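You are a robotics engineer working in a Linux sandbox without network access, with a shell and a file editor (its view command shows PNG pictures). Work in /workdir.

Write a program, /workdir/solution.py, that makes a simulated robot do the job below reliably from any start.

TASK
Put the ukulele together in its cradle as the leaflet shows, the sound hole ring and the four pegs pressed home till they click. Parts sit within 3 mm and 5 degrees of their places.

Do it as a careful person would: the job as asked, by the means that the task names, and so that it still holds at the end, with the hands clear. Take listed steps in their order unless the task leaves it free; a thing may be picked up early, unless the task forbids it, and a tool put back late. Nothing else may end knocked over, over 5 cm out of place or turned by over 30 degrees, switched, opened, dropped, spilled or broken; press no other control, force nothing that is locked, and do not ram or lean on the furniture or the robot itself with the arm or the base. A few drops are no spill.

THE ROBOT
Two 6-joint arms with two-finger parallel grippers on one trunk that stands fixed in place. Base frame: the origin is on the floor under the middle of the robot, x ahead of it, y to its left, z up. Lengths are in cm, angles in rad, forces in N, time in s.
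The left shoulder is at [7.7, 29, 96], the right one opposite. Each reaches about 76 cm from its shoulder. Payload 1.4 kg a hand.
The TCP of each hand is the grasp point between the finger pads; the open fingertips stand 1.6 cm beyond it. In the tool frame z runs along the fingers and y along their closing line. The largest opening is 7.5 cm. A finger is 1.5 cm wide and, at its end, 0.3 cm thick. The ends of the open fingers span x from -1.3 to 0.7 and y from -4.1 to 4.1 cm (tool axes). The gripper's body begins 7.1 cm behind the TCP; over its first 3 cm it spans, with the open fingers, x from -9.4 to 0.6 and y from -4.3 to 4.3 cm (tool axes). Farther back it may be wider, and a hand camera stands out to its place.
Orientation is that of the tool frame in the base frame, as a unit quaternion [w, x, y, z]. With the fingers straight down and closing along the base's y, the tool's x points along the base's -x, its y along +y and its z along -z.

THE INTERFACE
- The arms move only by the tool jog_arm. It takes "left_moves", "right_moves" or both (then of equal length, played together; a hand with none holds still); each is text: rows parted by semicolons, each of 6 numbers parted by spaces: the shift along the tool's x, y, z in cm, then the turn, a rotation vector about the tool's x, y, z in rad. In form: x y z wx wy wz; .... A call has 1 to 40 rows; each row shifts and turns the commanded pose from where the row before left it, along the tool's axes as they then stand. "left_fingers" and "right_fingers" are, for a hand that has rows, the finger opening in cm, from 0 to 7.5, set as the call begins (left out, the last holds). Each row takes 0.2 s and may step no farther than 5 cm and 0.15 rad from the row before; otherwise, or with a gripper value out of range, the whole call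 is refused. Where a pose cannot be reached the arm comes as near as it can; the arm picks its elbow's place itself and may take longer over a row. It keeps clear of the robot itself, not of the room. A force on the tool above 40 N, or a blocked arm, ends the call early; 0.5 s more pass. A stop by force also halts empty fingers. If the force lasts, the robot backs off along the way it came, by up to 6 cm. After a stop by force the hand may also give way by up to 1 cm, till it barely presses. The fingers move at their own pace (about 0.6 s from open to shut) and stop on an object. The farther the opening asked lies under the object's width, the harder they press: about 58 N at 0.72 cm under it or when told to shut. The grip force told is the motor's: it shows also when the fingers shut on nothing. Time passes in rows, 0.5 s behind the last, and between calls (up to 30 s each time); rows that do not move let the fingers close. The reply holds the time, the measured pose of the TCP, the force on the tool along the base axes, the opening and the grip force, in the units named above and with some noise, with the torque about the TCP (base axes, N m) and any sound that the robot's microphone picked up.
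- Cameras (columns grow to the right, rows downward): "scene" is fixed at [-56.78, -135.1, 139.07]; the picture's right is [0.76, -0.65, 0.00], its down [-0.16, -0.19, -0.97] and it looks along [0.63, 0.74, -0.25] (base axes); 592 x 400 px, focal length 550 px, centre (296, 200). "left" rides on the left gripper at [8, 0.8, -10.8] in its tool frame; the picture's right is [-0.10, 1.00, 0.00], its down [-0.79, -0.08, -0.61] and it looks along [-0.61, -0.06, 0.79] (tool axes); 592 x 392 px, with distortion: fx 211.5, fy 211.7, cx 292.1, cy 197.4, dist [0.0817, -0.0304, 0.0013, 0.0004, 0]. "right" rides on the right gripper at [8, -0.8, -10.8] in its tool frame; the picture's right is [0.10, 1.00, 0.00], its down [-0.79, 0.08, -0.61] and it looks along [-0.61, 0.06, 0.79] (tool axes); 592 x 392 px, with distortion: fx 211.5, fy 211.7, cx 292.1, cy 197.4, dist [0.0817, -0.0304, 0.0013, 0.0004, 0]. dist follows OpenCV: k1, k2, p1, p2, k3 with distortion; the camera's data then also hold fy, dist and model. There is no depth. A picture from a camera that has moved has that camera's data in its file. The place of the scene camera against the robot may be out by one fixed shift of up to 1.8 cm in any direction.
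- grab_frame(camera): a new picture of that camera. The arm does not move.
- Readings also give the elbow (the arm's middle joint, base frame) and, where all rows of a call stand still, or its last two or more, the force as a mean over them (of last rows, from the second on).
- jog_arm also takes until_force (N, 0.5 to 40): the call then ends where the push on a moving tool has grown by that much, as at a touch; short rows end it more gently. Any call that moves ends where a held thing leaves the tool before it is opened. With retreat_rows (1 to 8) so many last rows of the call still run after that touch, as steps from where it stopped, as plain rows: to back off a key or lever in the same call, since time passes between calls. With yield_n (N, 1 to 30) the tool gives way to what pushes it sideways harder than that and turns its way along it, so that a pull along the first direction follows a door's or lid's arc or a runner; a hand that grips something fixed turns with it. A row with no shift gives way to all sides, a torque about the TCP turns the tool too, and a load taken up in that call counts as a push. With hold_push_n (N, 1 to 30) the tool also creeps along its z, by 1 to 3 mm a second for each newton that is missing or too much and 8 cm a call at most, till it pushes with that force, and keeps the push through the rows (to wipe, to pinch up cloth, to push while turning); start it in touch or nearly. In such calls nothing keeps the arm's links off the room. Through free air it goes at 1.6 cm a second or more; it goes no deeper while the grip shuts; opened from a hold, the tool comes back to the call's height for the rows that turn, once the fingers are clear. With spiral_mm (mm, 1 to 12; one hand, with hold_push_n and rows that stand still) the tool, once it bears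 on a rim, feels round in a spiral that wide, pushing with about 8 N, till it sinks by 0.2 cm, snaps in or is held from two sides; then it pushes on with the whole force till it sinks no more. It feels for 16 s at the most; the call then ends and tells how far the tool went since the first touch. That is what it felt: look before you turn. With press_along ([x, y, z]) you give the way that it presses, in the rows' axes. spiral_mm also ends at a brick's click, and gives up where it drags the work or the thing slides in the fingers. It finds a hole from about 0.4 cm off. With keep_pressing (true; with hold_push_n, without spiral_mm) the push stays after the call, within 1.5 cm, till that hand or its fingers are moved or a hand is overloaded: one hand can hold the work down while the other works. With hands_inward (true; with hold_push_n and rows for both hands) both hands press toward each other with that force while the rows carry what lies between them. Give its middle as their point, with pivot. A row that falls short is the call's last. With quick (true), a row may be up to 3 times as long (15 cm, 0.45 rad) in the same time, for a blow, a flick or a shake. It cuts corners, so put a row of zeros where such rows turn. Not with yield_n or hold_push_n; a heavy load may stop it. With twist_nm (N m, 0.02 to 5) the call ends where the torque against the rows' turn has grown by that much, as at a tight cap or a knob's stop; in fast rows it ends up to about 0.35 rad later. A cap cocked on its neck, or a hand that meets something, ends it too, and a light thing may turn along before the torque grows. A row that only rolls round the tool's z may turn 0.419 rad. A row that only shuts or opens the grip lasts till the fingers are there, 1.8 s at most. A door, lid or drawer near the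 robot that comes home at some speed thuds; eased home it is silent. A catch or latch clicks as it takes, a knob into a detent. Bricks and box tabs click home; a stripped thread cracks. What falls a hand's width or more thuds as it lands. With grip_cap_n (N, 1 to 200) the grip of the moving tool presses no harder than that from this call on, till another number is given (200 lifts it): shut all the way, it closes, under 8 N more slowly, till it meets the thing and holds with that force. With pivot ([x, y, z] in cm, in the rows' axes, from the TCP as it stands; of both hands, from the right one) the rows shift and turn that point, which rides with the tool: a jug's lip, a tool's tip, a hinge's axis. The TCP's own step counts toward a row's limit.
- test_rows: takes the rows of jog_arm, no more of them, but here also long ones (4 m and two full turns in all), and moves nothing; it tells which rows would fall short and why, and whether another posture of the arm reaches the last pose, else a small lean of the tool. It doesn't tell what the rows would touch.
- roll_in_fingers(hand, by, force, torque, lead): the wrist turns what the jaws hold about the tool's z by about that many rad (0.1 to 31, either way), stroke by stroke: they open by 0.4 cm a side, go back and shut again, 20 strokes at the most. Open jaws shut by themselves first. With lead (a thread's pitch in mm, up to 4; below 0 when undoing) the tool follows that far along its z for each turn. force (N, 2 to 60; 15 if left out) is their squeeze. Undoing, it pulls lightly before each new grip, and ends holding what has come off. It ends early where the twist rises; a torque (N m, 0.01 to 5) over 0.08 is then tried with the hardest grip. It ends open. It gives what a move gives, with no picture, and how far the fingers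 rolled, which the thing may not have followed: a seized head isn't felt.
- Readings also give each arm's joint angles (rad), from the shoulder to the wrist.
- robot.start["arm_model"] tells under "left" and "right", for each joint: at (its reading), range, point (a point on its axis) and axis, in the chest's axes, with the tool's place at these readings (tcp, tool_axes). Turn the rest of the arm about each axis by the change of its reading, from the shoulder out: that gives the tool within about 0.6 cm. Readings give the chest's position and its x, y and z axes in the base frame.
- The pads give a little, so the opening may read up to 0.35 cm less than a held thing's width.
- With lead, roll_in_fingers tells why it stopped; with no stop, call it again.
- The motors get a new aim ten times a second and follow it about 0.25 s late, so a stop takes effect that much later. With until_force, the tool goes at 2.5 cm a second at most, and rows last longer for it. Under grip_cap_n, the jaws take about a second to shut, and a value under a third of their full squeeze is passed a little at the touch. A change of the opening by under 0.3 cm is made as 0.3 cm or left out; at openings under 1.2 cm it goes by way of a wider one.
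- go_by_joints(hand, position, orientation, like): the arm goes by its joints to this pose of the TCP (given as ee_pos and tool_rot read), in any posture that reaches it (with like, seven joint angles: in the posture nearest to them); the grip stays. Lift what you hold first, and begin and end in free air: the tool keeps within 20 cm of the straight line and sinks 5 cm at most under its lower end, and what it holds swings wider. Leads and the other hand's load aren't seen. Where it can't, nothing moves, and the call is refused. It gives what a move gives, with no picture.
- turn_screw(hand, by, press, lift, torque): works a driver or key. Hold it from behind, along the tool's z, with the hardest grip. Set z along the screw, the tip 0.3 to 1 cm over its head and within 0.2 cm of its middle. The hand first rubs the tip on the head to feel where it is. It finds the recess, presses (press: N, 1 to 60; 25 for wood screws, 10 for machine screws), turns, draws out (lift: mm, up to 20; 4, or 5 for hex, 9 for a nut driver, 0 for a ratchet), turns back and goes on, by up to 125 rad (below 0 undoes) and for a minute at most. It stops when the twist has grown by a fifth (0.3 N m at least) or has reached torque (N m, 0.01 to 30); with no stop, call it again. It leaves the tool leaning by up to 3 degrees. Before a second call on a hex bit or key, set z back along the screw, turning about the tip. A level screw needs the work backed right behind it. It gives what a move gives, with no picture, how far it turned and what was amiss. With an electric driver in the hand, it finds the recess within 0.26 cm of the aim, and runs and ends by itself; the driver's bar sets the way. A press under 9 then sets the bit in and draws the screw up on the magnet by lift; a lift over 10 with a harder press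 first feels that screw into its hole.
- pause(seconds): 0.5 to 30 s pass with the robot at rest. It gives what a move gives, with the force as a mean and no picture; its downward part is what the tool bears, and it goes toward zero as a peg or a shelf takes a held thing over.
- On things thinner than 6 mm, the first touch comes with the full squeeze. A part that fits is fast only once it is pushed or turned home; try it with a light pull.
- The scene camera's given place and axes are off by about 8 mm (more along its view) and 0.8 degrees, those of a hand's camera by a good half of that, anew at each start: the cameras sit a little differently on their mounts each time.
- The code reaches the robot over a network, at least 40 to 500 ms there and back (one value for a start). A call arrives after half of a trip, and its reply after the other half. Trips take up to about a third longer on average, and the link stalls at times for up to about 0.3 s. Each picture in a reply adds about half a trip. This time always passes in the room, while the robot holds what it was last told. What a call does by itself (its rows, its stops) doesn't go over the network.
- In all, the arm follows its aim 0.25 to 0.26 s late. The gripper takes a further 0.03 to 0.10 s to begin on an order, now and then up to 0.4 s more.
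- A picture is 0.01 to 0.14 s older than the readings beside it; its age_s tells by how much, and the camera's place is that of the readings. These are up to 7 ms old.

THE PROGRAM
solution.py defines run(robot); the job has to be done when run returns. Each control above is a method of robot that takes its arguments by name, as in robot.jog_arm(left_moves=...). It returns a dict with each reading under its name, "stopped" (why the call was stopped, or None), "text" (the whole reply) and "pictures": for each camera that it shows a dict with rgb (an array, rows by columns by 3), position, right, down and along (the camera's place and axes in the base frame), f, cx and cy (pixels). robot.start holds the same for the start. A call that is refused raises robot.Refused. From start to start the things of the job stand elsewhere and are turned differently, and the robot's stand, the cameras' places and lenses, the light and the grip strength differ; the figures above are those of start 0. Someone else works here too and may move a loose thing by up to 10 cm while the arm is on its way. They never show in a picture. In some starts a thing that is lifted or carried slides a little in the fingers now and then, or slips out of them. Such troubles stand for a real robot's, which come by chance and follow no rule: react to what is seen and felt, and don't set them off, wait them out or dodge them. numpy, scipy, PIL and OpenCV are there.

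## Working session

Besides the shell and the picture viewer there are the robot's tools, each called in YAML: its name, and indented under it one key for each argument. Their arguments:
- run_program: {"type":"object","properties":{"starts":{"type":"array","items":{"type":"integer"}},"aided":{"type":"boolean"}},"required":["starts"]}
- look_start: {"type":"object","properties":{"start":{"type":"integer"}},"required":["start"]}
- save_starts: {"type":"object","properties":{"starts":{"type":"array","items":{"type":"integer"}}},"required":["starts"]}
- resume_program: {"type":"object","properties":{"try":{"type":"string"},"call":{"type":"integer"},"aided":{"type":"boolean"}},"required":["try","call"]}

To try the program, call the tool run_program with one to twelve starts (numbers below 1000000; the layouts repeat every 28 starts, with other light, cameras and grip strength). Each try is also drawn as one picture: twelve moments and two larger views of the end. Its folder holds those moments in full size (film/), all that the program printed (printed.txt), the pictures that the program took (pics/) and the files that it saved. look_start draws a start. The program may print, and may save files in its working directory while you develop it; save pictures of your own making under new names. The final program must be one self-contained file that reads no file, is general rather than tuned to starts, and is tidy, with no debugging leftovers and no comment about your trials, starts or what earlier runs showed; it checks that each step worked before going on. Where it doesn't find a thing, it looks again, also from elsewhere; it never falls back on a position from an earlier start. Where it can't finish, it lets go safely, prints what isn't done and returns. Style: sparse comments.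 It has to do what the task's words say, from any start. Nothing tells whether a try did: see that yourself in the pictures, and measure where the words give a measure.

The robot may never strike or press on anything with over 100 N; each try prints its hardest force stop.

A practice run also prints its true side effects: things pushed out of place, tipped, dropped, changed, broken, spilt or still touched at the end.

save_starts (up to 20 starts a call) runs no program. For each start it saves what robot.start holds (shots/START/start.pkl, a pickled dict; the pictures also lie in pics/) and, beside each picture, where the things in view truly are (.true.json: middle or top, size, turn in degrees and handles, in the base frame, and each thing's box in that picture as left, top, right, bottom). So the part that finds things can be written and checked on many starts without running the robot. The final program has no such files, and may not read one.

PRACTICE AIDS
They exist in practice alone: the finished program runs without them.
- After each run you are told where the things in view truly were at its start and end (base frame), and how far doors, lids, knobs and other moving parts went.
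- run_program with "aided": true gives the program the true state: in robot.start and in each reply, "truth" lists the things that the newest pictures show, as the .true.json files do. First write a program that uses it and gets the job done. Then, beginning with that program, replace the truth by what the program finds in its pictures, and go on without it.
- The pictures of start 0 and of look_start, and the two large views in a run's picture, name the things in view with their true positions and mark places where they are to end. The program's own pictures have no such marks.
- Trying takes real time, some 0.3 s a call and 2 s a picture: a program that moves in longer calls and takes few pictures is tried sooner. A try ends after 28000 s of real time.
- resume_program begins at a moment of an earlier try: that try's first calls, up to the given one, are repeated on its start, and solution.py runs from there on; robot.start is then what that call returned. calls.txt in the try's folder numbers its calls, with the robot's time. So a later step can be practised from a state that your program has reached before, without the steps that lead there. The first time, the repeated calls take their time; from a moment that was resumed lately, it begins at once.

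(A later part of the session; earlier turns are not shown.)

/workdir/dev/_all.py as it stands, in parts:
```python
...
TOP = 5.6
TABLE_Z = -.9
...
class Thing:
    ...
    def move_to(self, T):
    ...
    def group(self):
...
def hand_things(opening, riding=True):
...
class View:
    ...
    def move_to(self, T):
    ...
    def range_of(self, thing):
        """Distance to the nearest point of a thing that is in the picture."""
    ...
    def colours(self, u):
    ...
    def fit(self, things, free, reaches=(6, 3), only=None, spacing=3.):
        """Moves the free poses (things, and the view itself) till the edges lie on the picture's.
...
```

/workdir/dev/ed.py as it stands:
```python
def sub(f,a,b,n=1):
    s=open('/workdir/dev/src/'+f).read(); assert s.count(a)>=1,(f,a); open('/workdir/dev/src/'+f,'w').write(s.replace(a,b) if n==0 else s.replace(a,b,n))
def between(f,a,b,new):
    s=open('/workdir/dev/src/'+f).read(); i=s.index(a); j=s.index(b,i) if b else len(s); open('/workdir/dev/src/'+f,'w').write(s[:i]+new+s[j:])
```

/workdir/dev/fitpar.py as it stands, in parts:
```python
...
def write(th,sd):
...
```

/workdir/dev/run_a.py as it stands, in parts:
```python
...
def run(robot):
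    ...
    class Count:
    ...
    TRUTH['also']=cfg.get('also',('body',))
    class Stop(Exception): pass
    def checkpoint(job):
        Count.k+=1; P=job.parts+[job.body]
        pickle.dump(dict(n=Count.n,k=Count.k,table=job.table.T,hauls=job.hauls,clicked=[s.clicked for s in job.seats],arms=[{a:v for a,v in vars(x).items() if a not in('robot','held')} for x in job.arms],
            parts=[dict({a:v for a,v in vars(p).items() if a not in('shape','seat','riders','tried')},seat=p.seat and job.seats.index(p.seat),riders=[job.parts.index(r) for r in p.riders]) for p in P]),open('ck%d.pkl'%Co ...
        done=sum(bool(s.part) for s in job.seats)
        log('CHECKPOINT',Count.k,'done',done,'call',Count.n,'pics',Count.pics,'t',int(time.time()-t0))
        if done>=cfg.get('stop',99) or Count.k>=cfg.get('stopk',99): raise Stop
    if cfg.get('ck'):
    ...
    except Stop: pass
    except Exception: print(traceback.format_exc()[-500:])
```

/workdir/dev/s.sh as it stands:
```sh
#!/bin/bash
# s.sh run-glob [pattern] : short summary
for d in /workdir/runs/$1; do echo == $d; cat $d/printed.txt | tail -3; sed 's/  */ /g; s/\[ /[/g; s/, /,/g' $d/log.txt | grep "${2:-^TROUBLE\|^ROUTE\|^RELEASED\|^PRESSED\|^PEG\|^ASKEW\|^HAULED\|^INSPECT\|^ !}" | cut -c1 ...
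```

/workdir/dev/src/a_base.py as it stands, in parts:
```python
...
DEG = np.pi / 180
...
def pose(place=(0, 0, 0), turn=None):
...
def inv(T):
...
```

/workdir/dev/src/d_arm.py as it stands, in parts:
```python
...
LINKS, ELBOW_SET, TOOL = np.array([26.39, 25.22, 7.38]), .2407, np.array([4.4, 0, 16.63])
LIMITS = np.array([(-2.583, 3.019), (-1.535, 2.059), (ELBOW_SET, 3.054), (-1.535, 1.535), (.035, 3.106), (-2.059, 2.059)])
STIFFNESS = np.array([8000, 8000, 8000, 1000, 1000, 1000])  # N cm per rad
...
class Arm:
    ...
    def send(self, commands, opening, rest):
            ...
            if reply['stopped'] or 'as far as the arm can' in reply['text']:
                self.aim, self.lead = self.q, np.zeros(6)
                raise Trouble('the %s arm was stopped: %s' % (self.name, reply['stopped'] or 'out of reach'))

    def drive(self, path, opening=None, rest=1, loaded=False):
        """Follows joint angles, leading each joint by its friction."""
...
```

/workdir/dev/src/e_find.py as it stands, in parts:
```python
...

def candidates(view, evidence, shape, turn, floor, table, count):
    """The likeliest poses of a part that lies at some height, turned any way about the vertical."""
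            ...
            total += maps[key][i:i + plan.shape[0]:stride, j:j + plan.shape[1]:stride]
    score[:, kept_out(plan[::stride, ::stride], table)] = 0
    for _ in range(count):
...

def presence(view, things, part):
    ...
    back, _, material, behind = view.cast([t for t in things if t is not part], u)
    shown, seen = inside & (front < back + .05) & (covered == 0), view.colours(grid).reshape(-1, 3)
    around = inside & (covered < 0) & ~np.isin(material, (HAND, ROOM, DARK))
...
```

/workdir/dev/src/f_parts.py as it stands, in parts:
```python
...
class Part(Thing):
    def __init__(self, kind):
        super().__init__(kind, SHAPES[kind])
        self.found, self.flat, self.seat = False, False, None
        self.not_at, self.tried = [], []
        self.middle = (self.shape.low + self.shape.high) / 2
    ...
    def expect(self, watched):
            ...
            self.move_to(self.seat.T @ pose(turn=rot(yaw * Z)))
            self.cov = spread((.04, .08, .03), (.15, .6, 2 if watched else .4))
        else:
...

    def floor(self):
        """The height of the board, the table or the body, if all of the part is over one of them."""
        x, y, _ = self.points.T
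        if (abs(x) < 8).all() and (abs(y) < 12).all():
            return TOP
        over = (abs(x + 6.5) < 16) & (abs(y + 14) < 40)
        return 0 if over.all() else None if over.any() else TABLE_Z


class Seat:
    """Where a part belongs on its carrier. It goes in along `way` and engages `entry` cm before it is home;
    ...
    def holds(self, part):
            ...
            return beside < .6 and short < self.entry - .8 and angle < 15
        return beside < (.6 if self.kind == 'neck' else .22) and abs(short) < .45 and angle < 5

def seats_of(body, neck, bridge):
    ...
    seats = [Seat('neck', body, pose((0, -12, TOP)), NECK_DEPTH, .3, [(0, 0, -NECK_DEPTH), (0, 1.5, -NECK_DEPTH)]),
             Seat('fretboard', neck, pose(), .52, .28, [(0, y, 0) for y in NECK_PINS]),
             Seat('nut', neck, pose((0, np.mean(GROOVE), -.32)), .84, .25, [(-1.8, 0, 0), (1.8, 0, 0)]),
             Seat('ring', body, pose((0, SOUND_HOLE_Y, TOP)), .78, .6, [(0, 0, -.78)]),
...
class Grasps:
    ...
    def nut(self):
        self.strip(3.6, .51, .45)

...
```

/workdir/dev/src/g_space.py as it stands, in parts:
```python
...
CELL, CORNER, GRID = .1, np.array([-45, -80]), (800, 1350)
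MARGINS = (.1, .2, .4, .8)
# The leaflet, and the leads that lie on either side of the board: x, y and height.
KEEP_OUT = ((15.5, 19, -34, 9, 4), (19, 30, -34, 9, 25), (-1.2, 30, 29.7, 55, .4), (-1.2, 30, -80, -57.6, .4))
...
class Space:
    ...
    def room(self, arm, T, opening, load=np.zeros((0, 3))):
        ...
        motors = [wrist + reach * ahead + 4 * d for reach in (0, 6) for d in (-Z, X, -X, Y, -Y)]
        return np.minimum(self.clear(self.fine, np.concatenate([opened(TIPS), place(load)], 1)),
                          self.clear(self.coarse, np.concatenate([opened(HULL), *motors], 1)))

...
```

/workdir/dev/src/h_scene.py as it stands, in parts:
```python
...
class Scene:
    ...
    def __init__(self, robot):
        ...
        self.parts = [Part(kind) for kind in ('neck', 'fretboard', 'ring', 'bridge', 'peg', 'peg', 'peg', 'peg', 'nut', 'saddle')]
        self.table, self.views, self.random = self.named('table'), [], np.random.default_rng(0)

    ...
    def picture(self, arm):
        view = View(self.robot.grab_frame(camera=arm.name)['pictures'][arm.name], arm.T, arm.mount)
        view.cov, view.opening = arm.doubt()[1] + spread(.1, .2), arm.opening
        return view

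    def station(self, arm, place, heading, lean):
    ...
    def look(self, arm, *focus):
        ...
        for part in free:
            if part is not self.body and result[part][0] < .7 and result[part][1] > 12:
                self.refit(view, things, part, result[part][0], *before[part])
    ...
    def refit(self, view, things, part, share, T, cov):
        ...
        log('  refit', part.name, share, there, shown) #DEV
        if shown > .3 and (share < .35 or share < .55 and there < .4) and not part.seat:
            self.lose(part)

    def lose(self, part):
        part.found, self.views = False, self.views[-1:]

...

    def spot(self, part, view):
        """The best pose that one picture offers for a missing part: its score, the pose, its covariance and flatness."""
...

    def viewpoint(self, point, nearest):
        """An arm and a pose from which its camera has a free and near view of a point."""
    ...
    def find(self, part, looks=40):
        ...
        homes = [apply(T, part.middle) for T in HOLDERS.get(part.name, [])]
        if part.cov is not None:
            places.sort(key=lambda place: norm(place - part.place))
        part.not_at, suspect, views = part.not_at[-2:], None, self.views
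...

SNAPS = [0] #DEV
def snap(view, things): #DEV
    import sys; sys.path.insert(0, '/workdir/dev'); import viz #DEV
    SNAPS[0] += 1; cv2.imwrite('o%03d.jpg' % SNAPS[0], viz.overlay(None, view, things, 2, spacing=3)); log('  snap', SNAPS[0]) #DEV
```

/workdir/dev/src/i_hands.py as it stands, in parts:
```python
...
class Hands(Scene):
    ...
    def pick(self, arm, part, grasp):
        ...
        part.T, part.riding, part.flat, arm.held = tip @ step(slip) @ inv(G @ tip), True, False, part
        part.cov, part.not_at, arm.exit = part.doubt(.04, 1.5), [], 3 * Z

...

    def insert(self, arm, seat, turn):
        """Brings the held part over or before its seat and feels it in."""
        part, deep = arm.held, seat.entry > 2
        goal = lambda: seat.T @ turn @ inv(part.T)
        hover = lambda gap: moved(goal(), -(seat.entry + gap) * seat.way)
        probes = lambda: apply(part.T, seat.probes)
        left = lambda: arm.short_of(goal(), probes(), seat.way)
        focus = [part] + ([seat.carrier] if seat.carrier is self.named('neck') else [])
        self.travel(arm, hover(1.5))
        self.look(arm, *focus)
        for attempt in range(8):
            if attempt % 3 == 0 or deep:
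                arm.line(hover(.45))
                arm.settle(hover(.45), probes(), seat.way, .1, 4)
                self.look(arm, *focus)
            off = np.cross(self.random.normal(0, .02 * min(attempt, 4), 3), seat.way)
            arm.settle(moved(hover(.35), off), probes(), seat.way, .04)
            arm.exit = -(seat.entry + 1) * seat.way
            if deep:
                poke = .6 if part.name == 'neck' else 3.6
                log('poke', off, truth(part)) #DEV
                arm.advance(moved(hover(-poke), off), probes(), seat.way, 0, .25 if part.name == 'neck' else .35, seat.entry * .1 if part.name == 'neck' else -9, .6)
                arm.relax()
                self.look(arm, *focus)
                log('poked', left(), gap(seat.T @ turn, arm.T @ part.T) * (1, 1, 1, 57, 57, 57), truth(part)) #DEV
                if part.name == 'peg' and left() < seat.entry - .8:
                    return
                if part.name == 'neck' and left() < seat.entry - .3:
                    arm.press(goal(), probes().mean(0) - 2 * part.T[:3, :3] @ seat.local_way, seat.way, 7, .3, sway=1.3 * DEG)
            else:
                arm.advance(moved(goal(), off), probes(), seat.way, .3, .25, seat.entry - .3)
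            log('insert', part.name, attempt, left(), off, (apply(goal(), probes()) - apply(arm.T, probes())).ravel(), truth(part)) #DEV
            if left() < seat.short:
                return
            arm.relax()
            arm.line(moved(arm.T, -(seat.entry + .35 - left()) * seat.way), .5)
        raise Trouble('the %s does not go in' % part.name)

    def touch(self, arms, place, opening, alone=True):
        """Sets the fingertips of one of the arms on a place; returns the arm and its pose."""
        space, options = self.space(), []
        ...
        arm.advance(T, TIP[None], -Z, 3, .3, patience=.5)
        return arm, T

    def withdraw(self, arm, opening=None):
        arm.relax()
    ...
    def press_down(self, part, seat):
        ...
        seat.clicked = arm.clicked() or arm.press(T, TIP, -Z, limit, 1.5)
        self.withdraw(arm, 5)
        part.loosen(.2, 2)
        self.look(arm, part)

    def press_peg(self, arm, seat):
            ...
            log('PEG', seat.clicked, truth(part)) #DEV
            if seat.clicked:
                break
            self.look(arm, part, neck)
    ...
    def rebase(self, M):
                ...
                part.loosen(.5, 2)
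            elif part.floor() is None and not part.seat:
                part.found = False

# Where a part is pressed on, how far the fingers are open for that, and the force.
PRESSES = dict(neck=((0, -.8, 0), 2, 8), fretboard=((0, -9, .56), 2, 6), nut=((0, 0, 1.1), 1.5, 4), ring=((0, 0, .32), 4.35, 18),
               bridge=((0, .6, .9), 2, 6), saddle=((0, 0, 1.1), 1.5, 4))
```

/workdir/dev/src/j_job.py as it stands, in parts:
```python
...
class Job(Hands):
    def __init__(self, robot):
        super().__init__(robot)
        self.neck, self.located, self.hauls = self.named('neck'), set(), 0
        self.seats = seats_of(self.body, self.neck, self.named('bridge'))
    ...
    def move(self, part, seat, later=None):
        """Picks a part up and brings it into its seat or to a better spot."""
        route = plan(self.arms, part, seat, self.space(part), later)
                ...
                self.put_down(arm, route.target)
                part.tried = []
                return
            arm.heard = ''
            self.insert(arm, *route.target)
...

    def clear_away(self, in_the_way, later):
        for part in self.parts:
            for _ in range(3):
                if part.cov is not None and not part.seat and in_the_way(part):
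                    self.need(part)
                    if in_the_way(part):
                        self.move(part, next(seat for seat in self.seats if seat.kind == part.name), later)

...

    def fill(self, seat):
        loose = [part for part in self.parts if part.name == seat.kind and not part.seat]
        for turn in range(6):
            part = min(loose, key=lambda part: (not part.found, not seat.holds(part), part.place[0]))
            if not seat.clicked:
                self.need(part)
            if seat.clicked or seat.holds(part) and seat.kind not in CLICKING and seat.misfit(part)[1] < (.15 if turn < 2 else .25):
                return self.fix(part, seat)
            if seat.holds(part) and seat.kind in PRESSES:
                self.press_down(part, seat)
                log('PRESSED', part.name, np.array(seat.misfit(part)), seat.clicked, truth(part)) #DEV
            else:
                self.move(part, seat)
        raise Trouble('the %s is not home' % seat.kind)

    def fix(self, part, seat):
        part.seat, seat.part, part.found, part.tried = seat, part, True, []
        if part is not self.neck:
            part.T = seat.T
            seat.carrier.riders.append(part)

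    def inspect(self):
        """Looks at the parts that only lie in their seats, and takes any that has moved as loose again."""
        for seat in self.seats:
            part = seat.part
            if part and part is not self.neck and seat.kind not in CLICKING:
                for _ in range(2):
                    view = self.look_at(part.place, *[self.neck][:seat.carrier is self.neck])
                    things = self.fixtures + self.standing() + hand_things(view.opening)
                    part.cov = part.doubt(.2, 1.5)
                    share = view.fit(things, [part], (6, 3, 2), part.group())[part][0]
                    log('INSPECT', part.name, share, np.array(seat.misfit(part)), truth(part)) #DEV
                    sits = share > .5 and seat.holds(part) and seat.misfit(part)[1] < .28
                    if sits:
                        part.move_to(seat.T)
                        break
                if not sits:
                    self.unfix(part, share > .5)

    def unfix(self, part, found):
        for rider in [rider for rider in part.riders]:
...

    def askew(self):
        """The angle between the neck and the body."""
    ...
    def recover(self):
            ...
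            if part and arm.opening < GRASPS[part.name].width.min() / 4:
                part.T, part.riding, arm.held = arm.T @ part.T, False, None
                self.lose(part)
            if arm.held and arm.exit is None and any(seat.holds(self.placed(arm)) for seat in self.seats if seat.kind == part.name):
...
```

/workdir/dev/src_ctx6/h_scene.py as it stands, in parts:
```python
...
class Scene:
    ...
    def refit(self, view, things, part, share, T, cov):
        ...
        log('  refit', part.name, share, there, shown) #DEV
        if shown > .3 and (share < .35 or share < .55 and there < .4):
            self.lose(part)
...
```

```bash
cd /workdir/dev; python - <<'E'
from ed import *
f='d_arm.py'
sub(f,"[(-2.583, 3.019), ","[(-2.583, 1.17), ")
sub(f,"                self.aim, self.lead = self.q, np.zeros(6)\n","                self.aim, self.lead = self.q, np.zeros(6)\n                if \"robot's body\" in reply['text']:\n                    self.exit = np.array([4, 2 * self.side, 1.])\n")
f='g_space.py'
sub(f,"""        return np.minimum(self.clear(self.fine, np.concatenate([opened(TIPS), place(load)], 1)),
                          self.clear(self.coarse, np.concatenate([opened(HULL), *motors], 1)))""",
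"""        hull = np.concatenate([opened(HULL), *motors], 1)
        at_trunk = (abs(hull[..., :2] - arm.errors[:2]) < TRUNK).all(-1).any(-1)
        return np.minimum(self.clear(self.fine, np.concatenate([opened(TIPS), place(load)], 1)), self.clear(self.coarse, hull)) * ~at_trunk""")
sub(f,"MARGINS = (.1, .2, .4, .8)\n","MARGINS, TRUNK = (.1, .2, .4, .8), (16, 24)\n")
f='f_parts.py'
sub(f,"(.15, .6, 2 if watched else .4))","(.2, 1.2, 2) if watched else (.15, .5, .3))")
between(f,"    def floor(self)","class Seat",'''    def floor(self):
        """The height of the board or the table, if all of the part is over one of them."""
        over = (abs(self.points[:, :2] - (-6.5, -14)) < (16, 40)).all(1)
        return 0 if over.all() else None if over.any() else TABLE_Z


''')
sub(f,"self.strip(3.6, .51, .45)","self.strip(3.6, .51, .4)")
sub(f,".84, .25, [(-1.8",".84, .3, [(-1.8")
sub(f,"pose(), .52, .28,","pose(), .52, .22,")
sub(f,"abs(short) < .45 and angle < 5","-.4 < short < .7 and angle < 5")
f='e_find.py'
sub(f,"floor, table, count):","floor, allowed, count):")
sub(f,"score[:, kept_out(plan[::stride, ::stride], table)] = 0","score *= allowed(plan[::stride, ::stride])")
sub(f,"view.colours(grid).reshape(-1, 3)","view.colours(grid).reshape(-1, 3).clip(0)")
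f='h_scene.py'
sub(f,"if part is not self.body and result[part][0] < .7","if part is not self.body and not part.seat and result[part][0] < .7")
sub(f," and there < .4) and not part.seat:"," and there < .4):")
between(f,"    def spot(self","    def viewpoint",'''    def guesses(self, part, view, known):
        """Poses that a missing part may have, with the height of what it would lie on: first its holders, then by colour."""
        yield [(T, None) for T in HOLDERS.get(part.name, []) if all(norm(T[:3, 3] - other.T[:3, 3]) > 1 for other in self.standing())]
        heights = self.space().heights
        for floors in [(0, TABLE_Z)] + [(TOP, TOP + .56)] * (part.cov is not None and part.name != 'neck'):
            evidence, found = unexplained(view, known, part.name in THIN and floors[0] == 0), []
            for floor, turn in itertools.product(floors, RESTING[part.name]):
                allowed = lambda plan: ~kept_out(plan, self.table.T) & ((floor <= 0) | (abs(heights[cells(plan)] - floor) < .35))
                found += [(T, floor) for T in candidates(view, evidence, part.shape, turn, floor, allowed, 4)]
            yield found

    def spot(self, part, view):
        """The best pose that one picture offers for a missing part: its score, the pose, its covariance and flatness."""
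        known, best = self.fixtures + self.standing() + hand_things(view.opening), (0,)
        for guesses in self.guesses(part, view, known):
            for part.T, floor in guesses:
                level = part.floor()
                if floor in (0, TABLE_Z) and level not in (floor, None):
                    continue
                part.flat, part.cov = floor is None or level == floor and part.name not in ('neck', 'peg'), part.doubt(.03, .3)
                part.loosen(*((.1, 1) if floor is None else (.6, 3 if part.name in ('neck', 'fretboard') else 9)))
                share, count = view.fit(known + [part], [part], (4, 2) if floor is None else (10, 6, 3, 2), [part], 2)[part]
                there, shown = presence(view, known + [part], part)
                score = share * min(there / .75, 1) * min(shown / .6, 1) * min(count / 25, 1) * min(42 / view.range_of(part), 1) ** .5
                if kept_out(part.place[:2], self.table.T) or part.name == 'saddle' and floor is None and there < .7:
                    score = 0
                if score > best[0] and not any(norm(part.place - place) < 1.5 for place in part.not_at):
                    best = score, part.T, part.cov, part.flat
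            if best[0] > .75:
                break
        return best

''')
sub(f,"* (part.cov is not None and part.name != 'neck')","* (part.handled and part.name != 'neck')")
sub('f_parts.py',"self.found, self.flat, self.seat = False, False, None","self.found, self.flat, self.handled, self.seat = False, False, False, None")
sub(f,"        if part.cov is not None:\n            places.sort(key=lambda place: norm(place - part.place))","        if part.last_seen is not None:\n            places = sorted(places + [part.last_seen], key=lambda place: norm(place - part.last_seen))")
sub('f_parts.py',"self.not_at, self.tried = [], []","self.last_seen, self.not_at, self.tried = None, [], []")
sub(f,"        part.found, self.views = False, self.views[-1:]","        part.last_seen = next((apply(arm.T, part.place) for arm in self.arms if arm.held is part), part.place)\n        part.found, self.views = False, self.views[-1:]")
sub(f,"        view.cov, view.opening = arm.doubt()[1] + spread(.1, .2), arm.opening\n","        view.cov, view.opening = arm.doubt()[1] + spread(.1, .2), arm.opening\n        dump(self, arm, view) #DEV\n")
sub(f,"SNAPS = [0] #DEV\n","""SNAPS = [0] #DEV
DUMPS = [] #DEV
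def dump(job, arm, view): #DEV
    DUMPS.append(dict(arm=arm.name, snap=SNAPS[0] + 1, T=view.T, cov=view.cov, mount=view.mount, opening=view.opening, table=job.table.T, parts=[(p.T, p.cov, p.found, p.riding, p.flat, p.seat and job.seats.index(p.seat)) for p in job.parts + [job.body]], truth=TRUTH.get('now'))) #DEV
""")
f='i_hands.py'
sub(f,"        part.cov, part.not_at, arm.exit = part.doubt(.04, 1.5), [], 3 * Z","        part.cov, part.not_at, part.handled, arm.exit = part.doubt(.04, 1.5), [], True, 3 * Z")
sub(f,"            elif part.floor() is None and not part.seat:\n                part.found = False","            elif part.points[:, 2].min() < -.4:\n                self.lose(part)")
between(f,"    def insert(self","    def touch",'''    def insert(self, arm, seat, turn):
        """Brings the held part over or before its seat and feels it in."""
        part, way = arm.held, seat.way
        goal = lambda: seat.T @ turn @ inv(part.T)
        hover = lambda gap: moved(goal(), -(seat.entry + gap) * way)
        probes = lambda: apply(part.T, seat.probes)
        left = lambda: arm.short_of(goal(), probes(), way)
        focus = [part] + [self.neck] * (part.name in ('nut', 'peg'))
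        self.travel(arm, moved(hover(1.5), -5.5 * X * (part.name == 'fretboard')))
        self.look(arm, part, *[self.neck] * (seat.carrier is self.neck))
        if part.name == 'fretboard':
            arm.line(hover(1.2))
        for attempt in range(6):
            off = np.cross(self.random.normal(0, .02 * min(attempt, 4), 3), way) - .28 * Y * (part.name == 'nut')
            if attempt % 2 == 0 or seat.entry > 2:
                arm.line(hover(.45))
                arm.settle(hover(.45), probes(), way, .1, 4)
                self.look(arm, *focus)
            arm.settle(moved(hover(.35), off), probes(), way, .04)
            arm.exit = -(seat.entry + 1) * way
            log('poke', off, truth(part)) #DEV
            if part.name == 'peg':
                arm.advance(moved(hover(-3.6), off), probes(), way, 0, .35, patience=.6)
            elif part.name == 'neck':
                arm.advance(moved(hover(-.6), off), probes(), way, 0, .25, .4, .45)
            elif part.name == 'nut':
                arm.advance(moved(hover(-.42), off), probes(), way, 0, .2, patience=.45)
                arm.advance(hover(-.42), probes(), Y, .18, .15, patience=.3)
                arm.advance(moved(goal(), -arm.short_of(goal(), probes(), Y) * Y), probes(), way, -.05, .2, patience=.45)
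            else:
                arm.advance(moved(goal(), off), probes(), way, 0, .2, seat.entry - .3, .45)
            if seat.entry > 2:
                arm.relax()
                self.look(arm, *focus)
                log('poked', left(), gap(seat.T @ turn, arm.T @ part.T) * (1, 1, 1, 57, 57, 57), truth(part)) #DEV
                if part.name == 'peg' and left() < seat.entry - .8:
                    return
                if part.name == 'neck' and left() < seat.entry - .3:
                    arm.press(goal(), probes().mean(0) - 2 * part.T[:3, :3] @ seat.local_way, way, 4, .3, sway=1.3 * DEG)
            log('insert', part.name, attempt, left(), (apply(goal(), probes()) - apply(arm.T, probes())).ravel(), truth(part)) #DEV
            if left() < seat.short:
                return
            arm.relax()
            arm.line(moved(arm.T, -(seat.entry + .35 - left()) * way), .5)
        raise Trouble('the %s does not go in' % part.name)

''')
sub(f,"        self.withdraw(arm, 5)\n        part.loosen(.2, 2)\n        self.look(arm, part)\n","        self.withdraw(arm, 5)\n        return arm\n")
sub('h_scene.py',"        self.table, self.views, self.random = self.named('table'), [],","        self.table, self.neck = self.named('table'), self.named('neck')\n        self.views, self.random = [],")
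f='j_job.py'
sub(f,"self.neck, self.located, self.hauls = self.named('neck'), set(), 0","self.located, self.hauls = set(), 0")
sub(f,"into its seat or to a better spot.","to a better spot, or into its seat; then it returns the arm.")
sub(f,"                part.tried = []\n                return\n","                part.tried = []\n                return None\n")
between(f,"        if seat.clicked:\n            part.T = min","    def clear_away","        return arm\n\n")
sub(f,"if part.cov is not None and not part.seat and in_the_way(part):\n                    self.need(part)\n                    if in_the_way(part):\n                        self.move(","if part.found and not part.seat and in_the_way(part):\n                    self.move(")
sub(f,"            for _ in range(3):\n                if part.found and","            for _ in range(3):\n                if part.last_seen is not None:\n                    self.need(part)\n                if part.found and")
between(f,"    def fill(self","    def askew",'''    def fill(self, seat):
        loose = [part for part in self.parts if part.name == seat.kind and not part.seat]
        for _ in range(6):
            part = min(loose, key=lambda part: (not part.found, not seat.holds(part), part.place[0]))
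            if not seat.clicked:
                self.need(part)
                arm = self.press_down(part, seat) if seat.kind in PRESSES and seat.holds(part) else self.move(part, seat)
                if not arm:
                    continue
            log('RELEASED', part.name, seat.clicked, truth(part)) #DEV
            if seat.clicked or part is self.neck or seat.kind != 'peg' and self.confirm(part, seat, arm) and seat.kind != 'ring':
                part.seat, seat.part, part.found, part.tried = seat, part, True, []
                if part is self.neck:
                    self.look(arm, part)
                else:
                    part.move_to(seat.T)
                    seat.carrier.riders.append(part)
                return
            if seat.kind == 'peg':
                self.look(arm, part, self.neck)
        raise Trouble('the %s is not home' % seat.kind)

    def confirm(self, part, seat, arm=None):
        """Whether a part sits in its seat; it takes two pictures to say no. The first is the arm's, as it stands."""
        riders, focus, doubts = seat.carrier.riders, [self.neck] * (seat.carrier is self.neck), 0
        for k in range(4):
            part.move_to(seat.T)
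            seat.carrier.riders = riders + [part] * (part not in riders)
            try:
                view = self.look(arm, *focus) if arm and k == 0 else self.look_at(part.place, *focus)
            finally:
                seat.carrier.riders = riders
            things = self.fixtures + self.standing() + hand_things(view.opening)
            part.cov = part.doubt(.2, 2 if part.name != 'fretboard' else 1)
            share, count = view.fit(things, [part], (6, 3, 2), part.group(), 2)[part]
            there, shown = presence(view, things, part)
            log('CONFIRM', part.name, share, int(count), there, shown, np.array(seat.misfit(part)), truth(part)) #DEV
            seen = share > .55 and there > .45
            if seen and shown > .2 and seat.holds(part) and seat.misfit(part)[1] < (.45 if part.name == 'ring' else .22):
                part.move_to(seat.T)
                return True
            doubts += shown > .2
            if doubts == 2:
                break
        if not seen:
            self.lose(part)
        return False

    def inspect(self):
        """Looks at the parts that only lie in their seats, and takes any that has moved as loose again."""
        for seat in self.seats[1:]:
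            if seat.part and seat.kind not in CLICKING and not self.confirm(seat.part, seat):
                for part in seat.part.group():
                    part.seat.carrier.riders.remove(part)
                    part.seat.part, part.seat = None, None

''')
sub(f,"                part.T, part.riding, arm.held = arm.T @ part.T, False, None\n                self.lose(part)","                self.lose(part)\n                part.T, part.riding, arm.held = arm.T @ part.T, False, None")
sub('i_hands.py',"PRESSES = dict(neck=((0, -.8, 0), 2, 8), fretboard=((0, -9, .56), 2, 6)","PRESSES = dict(neck=((0, -.8, 0), 2, 6), fretboard=((0, -7, .56), 2, 5)")
s=open('run_a.py').read().replace("    except Exception: print(traceback.format_exc()[-500:])\n","    except Exception: print(traceback.format_exc()[-500:])\n    pickle.dump(DUMPS,open('dumps.pkl','wb'))\n").replace("        if done>=cfg","        pickle.dump(DUMPS,open('dumps.pkl','wb'))\n        if done>=cfg")
s=s.replace("    class Stop(Exception): pass\n","    class Stop(Exception): pass\n    global log\n    log0=log\n    def log(*a):\n        log0(*a); Count.tr=getattr(Count,'tr',0)+(a[0]=='TROUBLE')\n        if Count.tr>cfg.get('troubles',99) and a[0]=='TROUBLE': raise Stop\n")
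open('run_a.py','w').write(s)
E
python build.py run_a.py; grep -h CHECKPOINT ../runs/035_start{1,12,13,14}/log.txt | grep "POINT 4"
cat > cfg.txt <<'E'
{'all':dict(also=('neck',),troubles=4,code='for p in job.parts: p.handled=False; p.last_seen=None'),
1:dict(ck='/workdir/runs/035_start1/ck4.pkl'),12:dict(ck='/workdir/runs/035_start12/ck4.pkl'),13:dict(ck='/workdir/runs/035_start13/ck4.pkl'),14:dict(ck='/workdir/runs/035_start14/ck4.pkl')}
E
```

```text
CHECKPOINT 4 done 1 call 154 pics 18 t 372
CHECKPOINT 4 done 1 call 178 pics 21 t 437
CHECKPOINT 4 done 1 call 74 pics 14 t 259
CHECKPOINT 4 done 1 call 211 pics 25 t 505
```

```bash
cd /workdir/dev; echo "{'all':dict(also=('neck',),troubles=4)}" > cfg.txt; nproc
```

```text
2
```

run_program:
  starts: [1,14,12,13]
  aided: true

```text
start 1: the program ran to its end; ended at 1136 s after 928 calls; force stops 0; side effects: none; picture: runs/036_start1/film.png
truly, at the start (base frame, cm): ukulele neck middle [41.5, -19.2, 77.2], turned -90.0 degrees; ukulele fretboard middle [40.0, 25.0, 76.0], turned -90.0 degrees; ebony string nut middle [54.5, 33.5, 76.2], turned -90.0 degrees; ukulele bridge middle [37.1, 1.3, 75.4], turned 152.0 degrees; bridge saddle middle [62.0, 29.3, 75.4], turned 18.0 degrees; sound hole ring middle [56.0, 39.3, 75.4], turned -36.0 degrees; friction peg middle [51.3, -35.0, 76.5], turned 0.0 degrees; friction peg middle [55.5, -35.0, 76.5], turned 0.0 degrees; friction peg middle [59.7, -35.0, 76.5], turned 0.0 degrees; friction peg middle [63.9, -35.0, 76.5], turned 0.0 degrees; blue patch plug middle [60.5, 43.2, 74.7], turned -90.0 degrees; blue patch plug middle [60.5, 47.4, 74.7], turned -90.0 degrees; red patch plug middle [60.5, 51.6, 74.7], turned -90.0 degrees
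truly, at the end (base frame, cm): ukulele neck middle [52.7, -13.7, 78.7], turned -90.0 degrees; ukulele fretboard middle [52.7, -6.8, 80.8], turned -90.0 degrees; ebony string nut middle [52.5, -17.6, 80.8], turned 90.0 degrees; ukulele bridge middle [53.1, 17.7, 81.0], turned -92.0 degrees; bridge saddle middle [53.1, 17.2, 81.4], turned 88.0 degrees; sound hole ring middle [52.9, 9.0, 80.3], turned 118.0 degrees; friction peg middle [48.0, -20.5, 79.3], turned -90.0 degrees; friction peg middle [49.1, -35.2, 76.5], turned -1.0 degrees; friction peg middle [53.2, -35.4, 76.5], turned -1.0 degrees; friction peg middle [57.4, -35.5, 76.5], turned -1.0 degrees; ukulele work board middle [46.0, -1.2, 76.9], turned -92.0 degrees; yellow patch plug middle [60.5, -45.2, 74.7], turned -90.0 degrees; ukulele body middle [53.0, 12.5, 78.0], turned -91.0 degrees; yellow patch plug middle [60.5, -49.4, 74.7], turned -90.0 degrees; green patch plug middle [60.5, -53.6, 74.7], turned -90.0 degrees; yellow pedal lead middle [71.4, -47.3, 74.3]

start 14: the program ran to its end; ended at 1149 s after 918 calls; force stops 0; side effects: uk peg2 is still touched; uk neck is still touched; picture: runs/036_start14/film.png
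truly, at the start (base frame, cm): ukulele neck middle [51.5, -14.2, 77.2], turned -90.0 degrees; ukulele fretboard middle [50.0, 30.0, 76.0], turned -90.0 degrees; ebony string nut middle [64.5, 38.5, 76.2], turned -90.0 degrees; ukulele bridge middle [44.0, 12.5, 74.5], turned 177.0 degrees; bridge saddle middle [73.1, 42.5, 75.4], turned 59.0 degrees; sound hole ring middle [57.0, 38.5, 75.4], turned -90.0 degrees; friction peg middle [61.3, -30.0, 76.5], turned 0.0 degrees; friction peg middle [65.5, -30.0, 76.5], turned 0.0 degrees; friction peg middle [69.7, -30.0, 76.5], turned 0.0 degrees; friction peg middle [73.9, -30.0, 76.5], turned 0.0 degrees
truly, at the end (base frame, cm): ukulele neck middle [51.8, -8.9, 78.7], turned -95.0 degrees; ukulele fretboard middle [52.4, -2.0, 80.8], turned -95.0 degrees; ebony string nut middle [51.3, -13.0, 80.8], turned -98.0 degrees; ukulele bridge middle [54.3, 22.4, 81.0], turned -94.0 degrees; sound hole ring middle [53.7, 13.7, 80.3], turned -64.0 degrees; friction peg middle [49.5, -15.5, 79.6], turned -95.0 degrees; friction peg middle [49.1, -19.7, 79.6], turned -95.0 degrees; friction peg middle [51.6, -18.1, 76.9], turned 85.0 degrees; friction peg middle [57.4, -31.0, 76.3], turned 21.0 degrees; ukulele work board middle [46.5, 3.6, 76.9], turned -93.0 degrees; yellow patch plug middle [70.5, -40.2, 74.7], turned -90.0 degrees; yellow patch plug middle [70.5, -44.4, 74.7], turned -90.0 degrees; green patch plug middle [70.5, -48.6, 74.7], turned -90.0 degrees; ukulele body middle [54.0, 17.2, 78.0], turned -94.0 degrees; yellow pedal lead middle [81.4, -42.3, 74.3]; green patch plug middle [70.5, -52.8, 74.7], turned -90.0 degrees

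start 12: the program ran to its end; ended at 1155 s after 900 calls; force stops 0; side effects: uk peg2 is still touched; picture: runs/036_start12/film.png
truly, at the start (base frame, cm): ukulele neck middle [41.5, -29.2, 77.2], turned -90.0 degrees; ukulele fretboard middle [40.0, 15.0, 76.0], turned -90.0 degrees; ebony string nut middle [54.5, 23.5, 76.2], turned -90.0 degrees; ukulele bridge middle [52.6, -17.1, 75.4], turned -99.0 degrees; bridge saddle middle [63.0, 26.3, 75.4], turned -54.0 degrees; sound hole ring middle [47.0, 23.5, 75.4], turned -90.0 degrees; friction peg middle [51.3, -45.0, 76.5], turned 0.0 degrees; friction peg middle [55.5, -45.0, 76.5], turned 0.0 degrees; friction peg middle [59.7, -45.0, 76.5], turned 0.0 degrees; friction peg middle [63.9, -45.0, 76.5], turned 0.0 degrees; ukulele work board middle [51.5, -11.0, 76.9], turned -90.0 degrees; red patch plug middle [60.5, 41.6, 74.7], turned -90.0 degrees; blue patch plug middle [60.5, 37.4, 74.7], turned -90.0 degrees; red patch plug middle [60.5, 45.8, 74.7], turned -90.0 degrees; blue patch plug middle [60.5, 33.2, 74.7], turned -90.0 degrees; ukulele body middle [58.0, 3.0, 78.0], turned -90.0 degrees
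truly, at the end (base frame, cm): ukulele neck middle [51.8, -24.0, 78.8], turned -94.0 degrees; ukulele fretboard middle [52.2, -17.1, 80.9], turned -94.0 degrees; ebony string nut middle [50.8, -27.7, 81.0], turned -94.0 degrees; sound hole ring middle [53.3, -1.3, 80.3], turned -63.0 degrees; friction peg middle [49.6, -30.6, 79.8], turned -94.0 degrees; friction peg middle [49.3, -34.8, 79.9], turned -94.0 degrees; friction peg middle [55.6, -33.2, 80.0], turned 86.0 degrees; friction peg middle [57.3, -45.9, 76.5], turned -3.0 degrees; yellow patch plug middle [60.5, -55.2, 74.7], turned -90.0 degrees; ukulele work board middle [46.4, -11.4, 76.9], turned -92.0 degrees; yellow patch plug middle [60.5, -59.4, 74.7], turned -90.0 degrees; yellow pedal lead middle [71.4, -57.3, 74.3]; ukulele kit leaflet middle [83.2, -14.3, 87.3], turned -87.0 degrees; green patch plug middle [60.5, -63.6, 74.7], turned -90.0 degrees; patch chart middle [54.9, -17.3, 55.8], turned -90.0 degrees; green patch plug middle [60.5, -67.8, 74.7], turned -90.0 degrees

start 13: the program ran to its end; ended at 1823 s after 1282 calls; force stops 0; side effects: none; picture: runs/036_start13/film.png
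truly, at the start (base frame, cm): ukulele neck middle [40.6, -7.2, 76.2], turned -27.0 degrees; ukulele fretboard middle [30.0, 35.0, 76.0], turned -90.0 degrees; ebony string nut middle [44.5, 43.5, 76.2], turned -90.0 degrees; ukulele bridge middle [26.7, 18.5, 75.4], turned 11.0 degrees; bridge saddle middle [49.8, 41.2, 75.4], turned 61.0 degrees; sound hole ring middle [37.7, 41.2, 75.4], turned 74.0 degrees; friction peg middle [41.3, -25.0, 76.5], turned 0.0 degrees; friction peg middle [45.5, -25.0, 76.5], turned 0.0 degrees; friction peg middle [49.7, -25.0, 76.5], turned 0.0 degrees; friction peg middle [53.9, -25.0, 76.5], turned 0.0 degrees; ukulele body middle [48.0, 23.0, 78.0], turned -90.0 degrees; ukulele work board middle [41.5, 9.0, 76.9], turned -90.0 degrees; green patch plug middle [50.5, -43.6, 74.7], turned -90.0 degrees; yellow patch plug middle [50.5, -39.4, 74.7], turned -90.0 degrees; green patch plug middle [50.5, -47.8, 74.7], turned -90.0 degrees; yellow patch plug middle [50.5, -35.2, 74.7], turned -90.0 degrees
truly, at the end (base frame, cm): ukulele neck middle [47.3, -3.4, 78.7], turned -92.0 degrees; ukulele fretboard middle [47.5, 3.5, 80.8], turned -91.0 degrees; ebony string nut middle [47.3, -7.3, 81.0], turned -91.0 degrees; sound hole ring middle [47.9, 19.3, 80.3], turned 19.0 degrees; friction peg middle [45.5, -10.2, 79.6], turned -92.0 degrees; friction peg middle [45.4, -14.4, 79.6], turned -92.0 degrees; friction peg middle [48.8, -12.4, 79.6], turned 88.0 degrees; friction peg middle [51.5, -16.7, 79.3], turned 88.0 degrees; yellow patch plug middle [50.5, -35.2, 74.7], turned -90.0 degrees; yellow patch plug middle [50.5, -39.4, 74.7], turned -90.0 degrees; yellow pedal lead middle [61.4, -37.3, 74.3]; green patch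 plug middle [50.5, -43.6, 74.7], turned -90.0 degrees; ukulele work board middle [41.4, 8.9, 76.9], turned -90.0 degrees; green pedal lead middle [61.4, -45.7, 74.3]; green patch plug middle [50.5, -47.8, 74.7], turned -90.0 degrees; ukulele kit leaflet middle [73.1, 9.4, 87.3], turned -83.0 degrees
```

```bash
cd /workdir/dev; ls; cat cfg.txt; ./s.sh '036*' 'TROUBLE|PEG|ASKEW|CHECKPOINT' 220
```

```text
__pycache__
_all.py
b_shapes_0.bak
ba.py
build.py
cfg.txt
common.py
ed.py
fing.py
fitfing.py
fitpar.py
kin1.py
l.sh
layouts.py
lg.sh
m.jpg
m.png
m2.png
mont.py
ortho.py
ov
pts.py
rows.pkl
run_a.py
run_c.py
run_fing.py
run_parts.py
run_rep.py
run_survey.py
s.sh
src
src_ctx6
surv.py
sv.pkl
t1.py
t10.py
t11.py
t12.py
t13.py
t14.py
t15.py
t16.py
t2.py
t3.py
t4.py
t5.py
t6.py
t7.py
t8.py
t9.py
tab.py
views.pkl
views2.pkl
viz.py
x1.py
xlib.py
{'all':dict(also=('neck',),troubles=4)}
== /workdir/runs/036_start1
== /workdir/runs/036_start12
== /workdir/runs/036_start13
== /workdir/runs/036_start14
```

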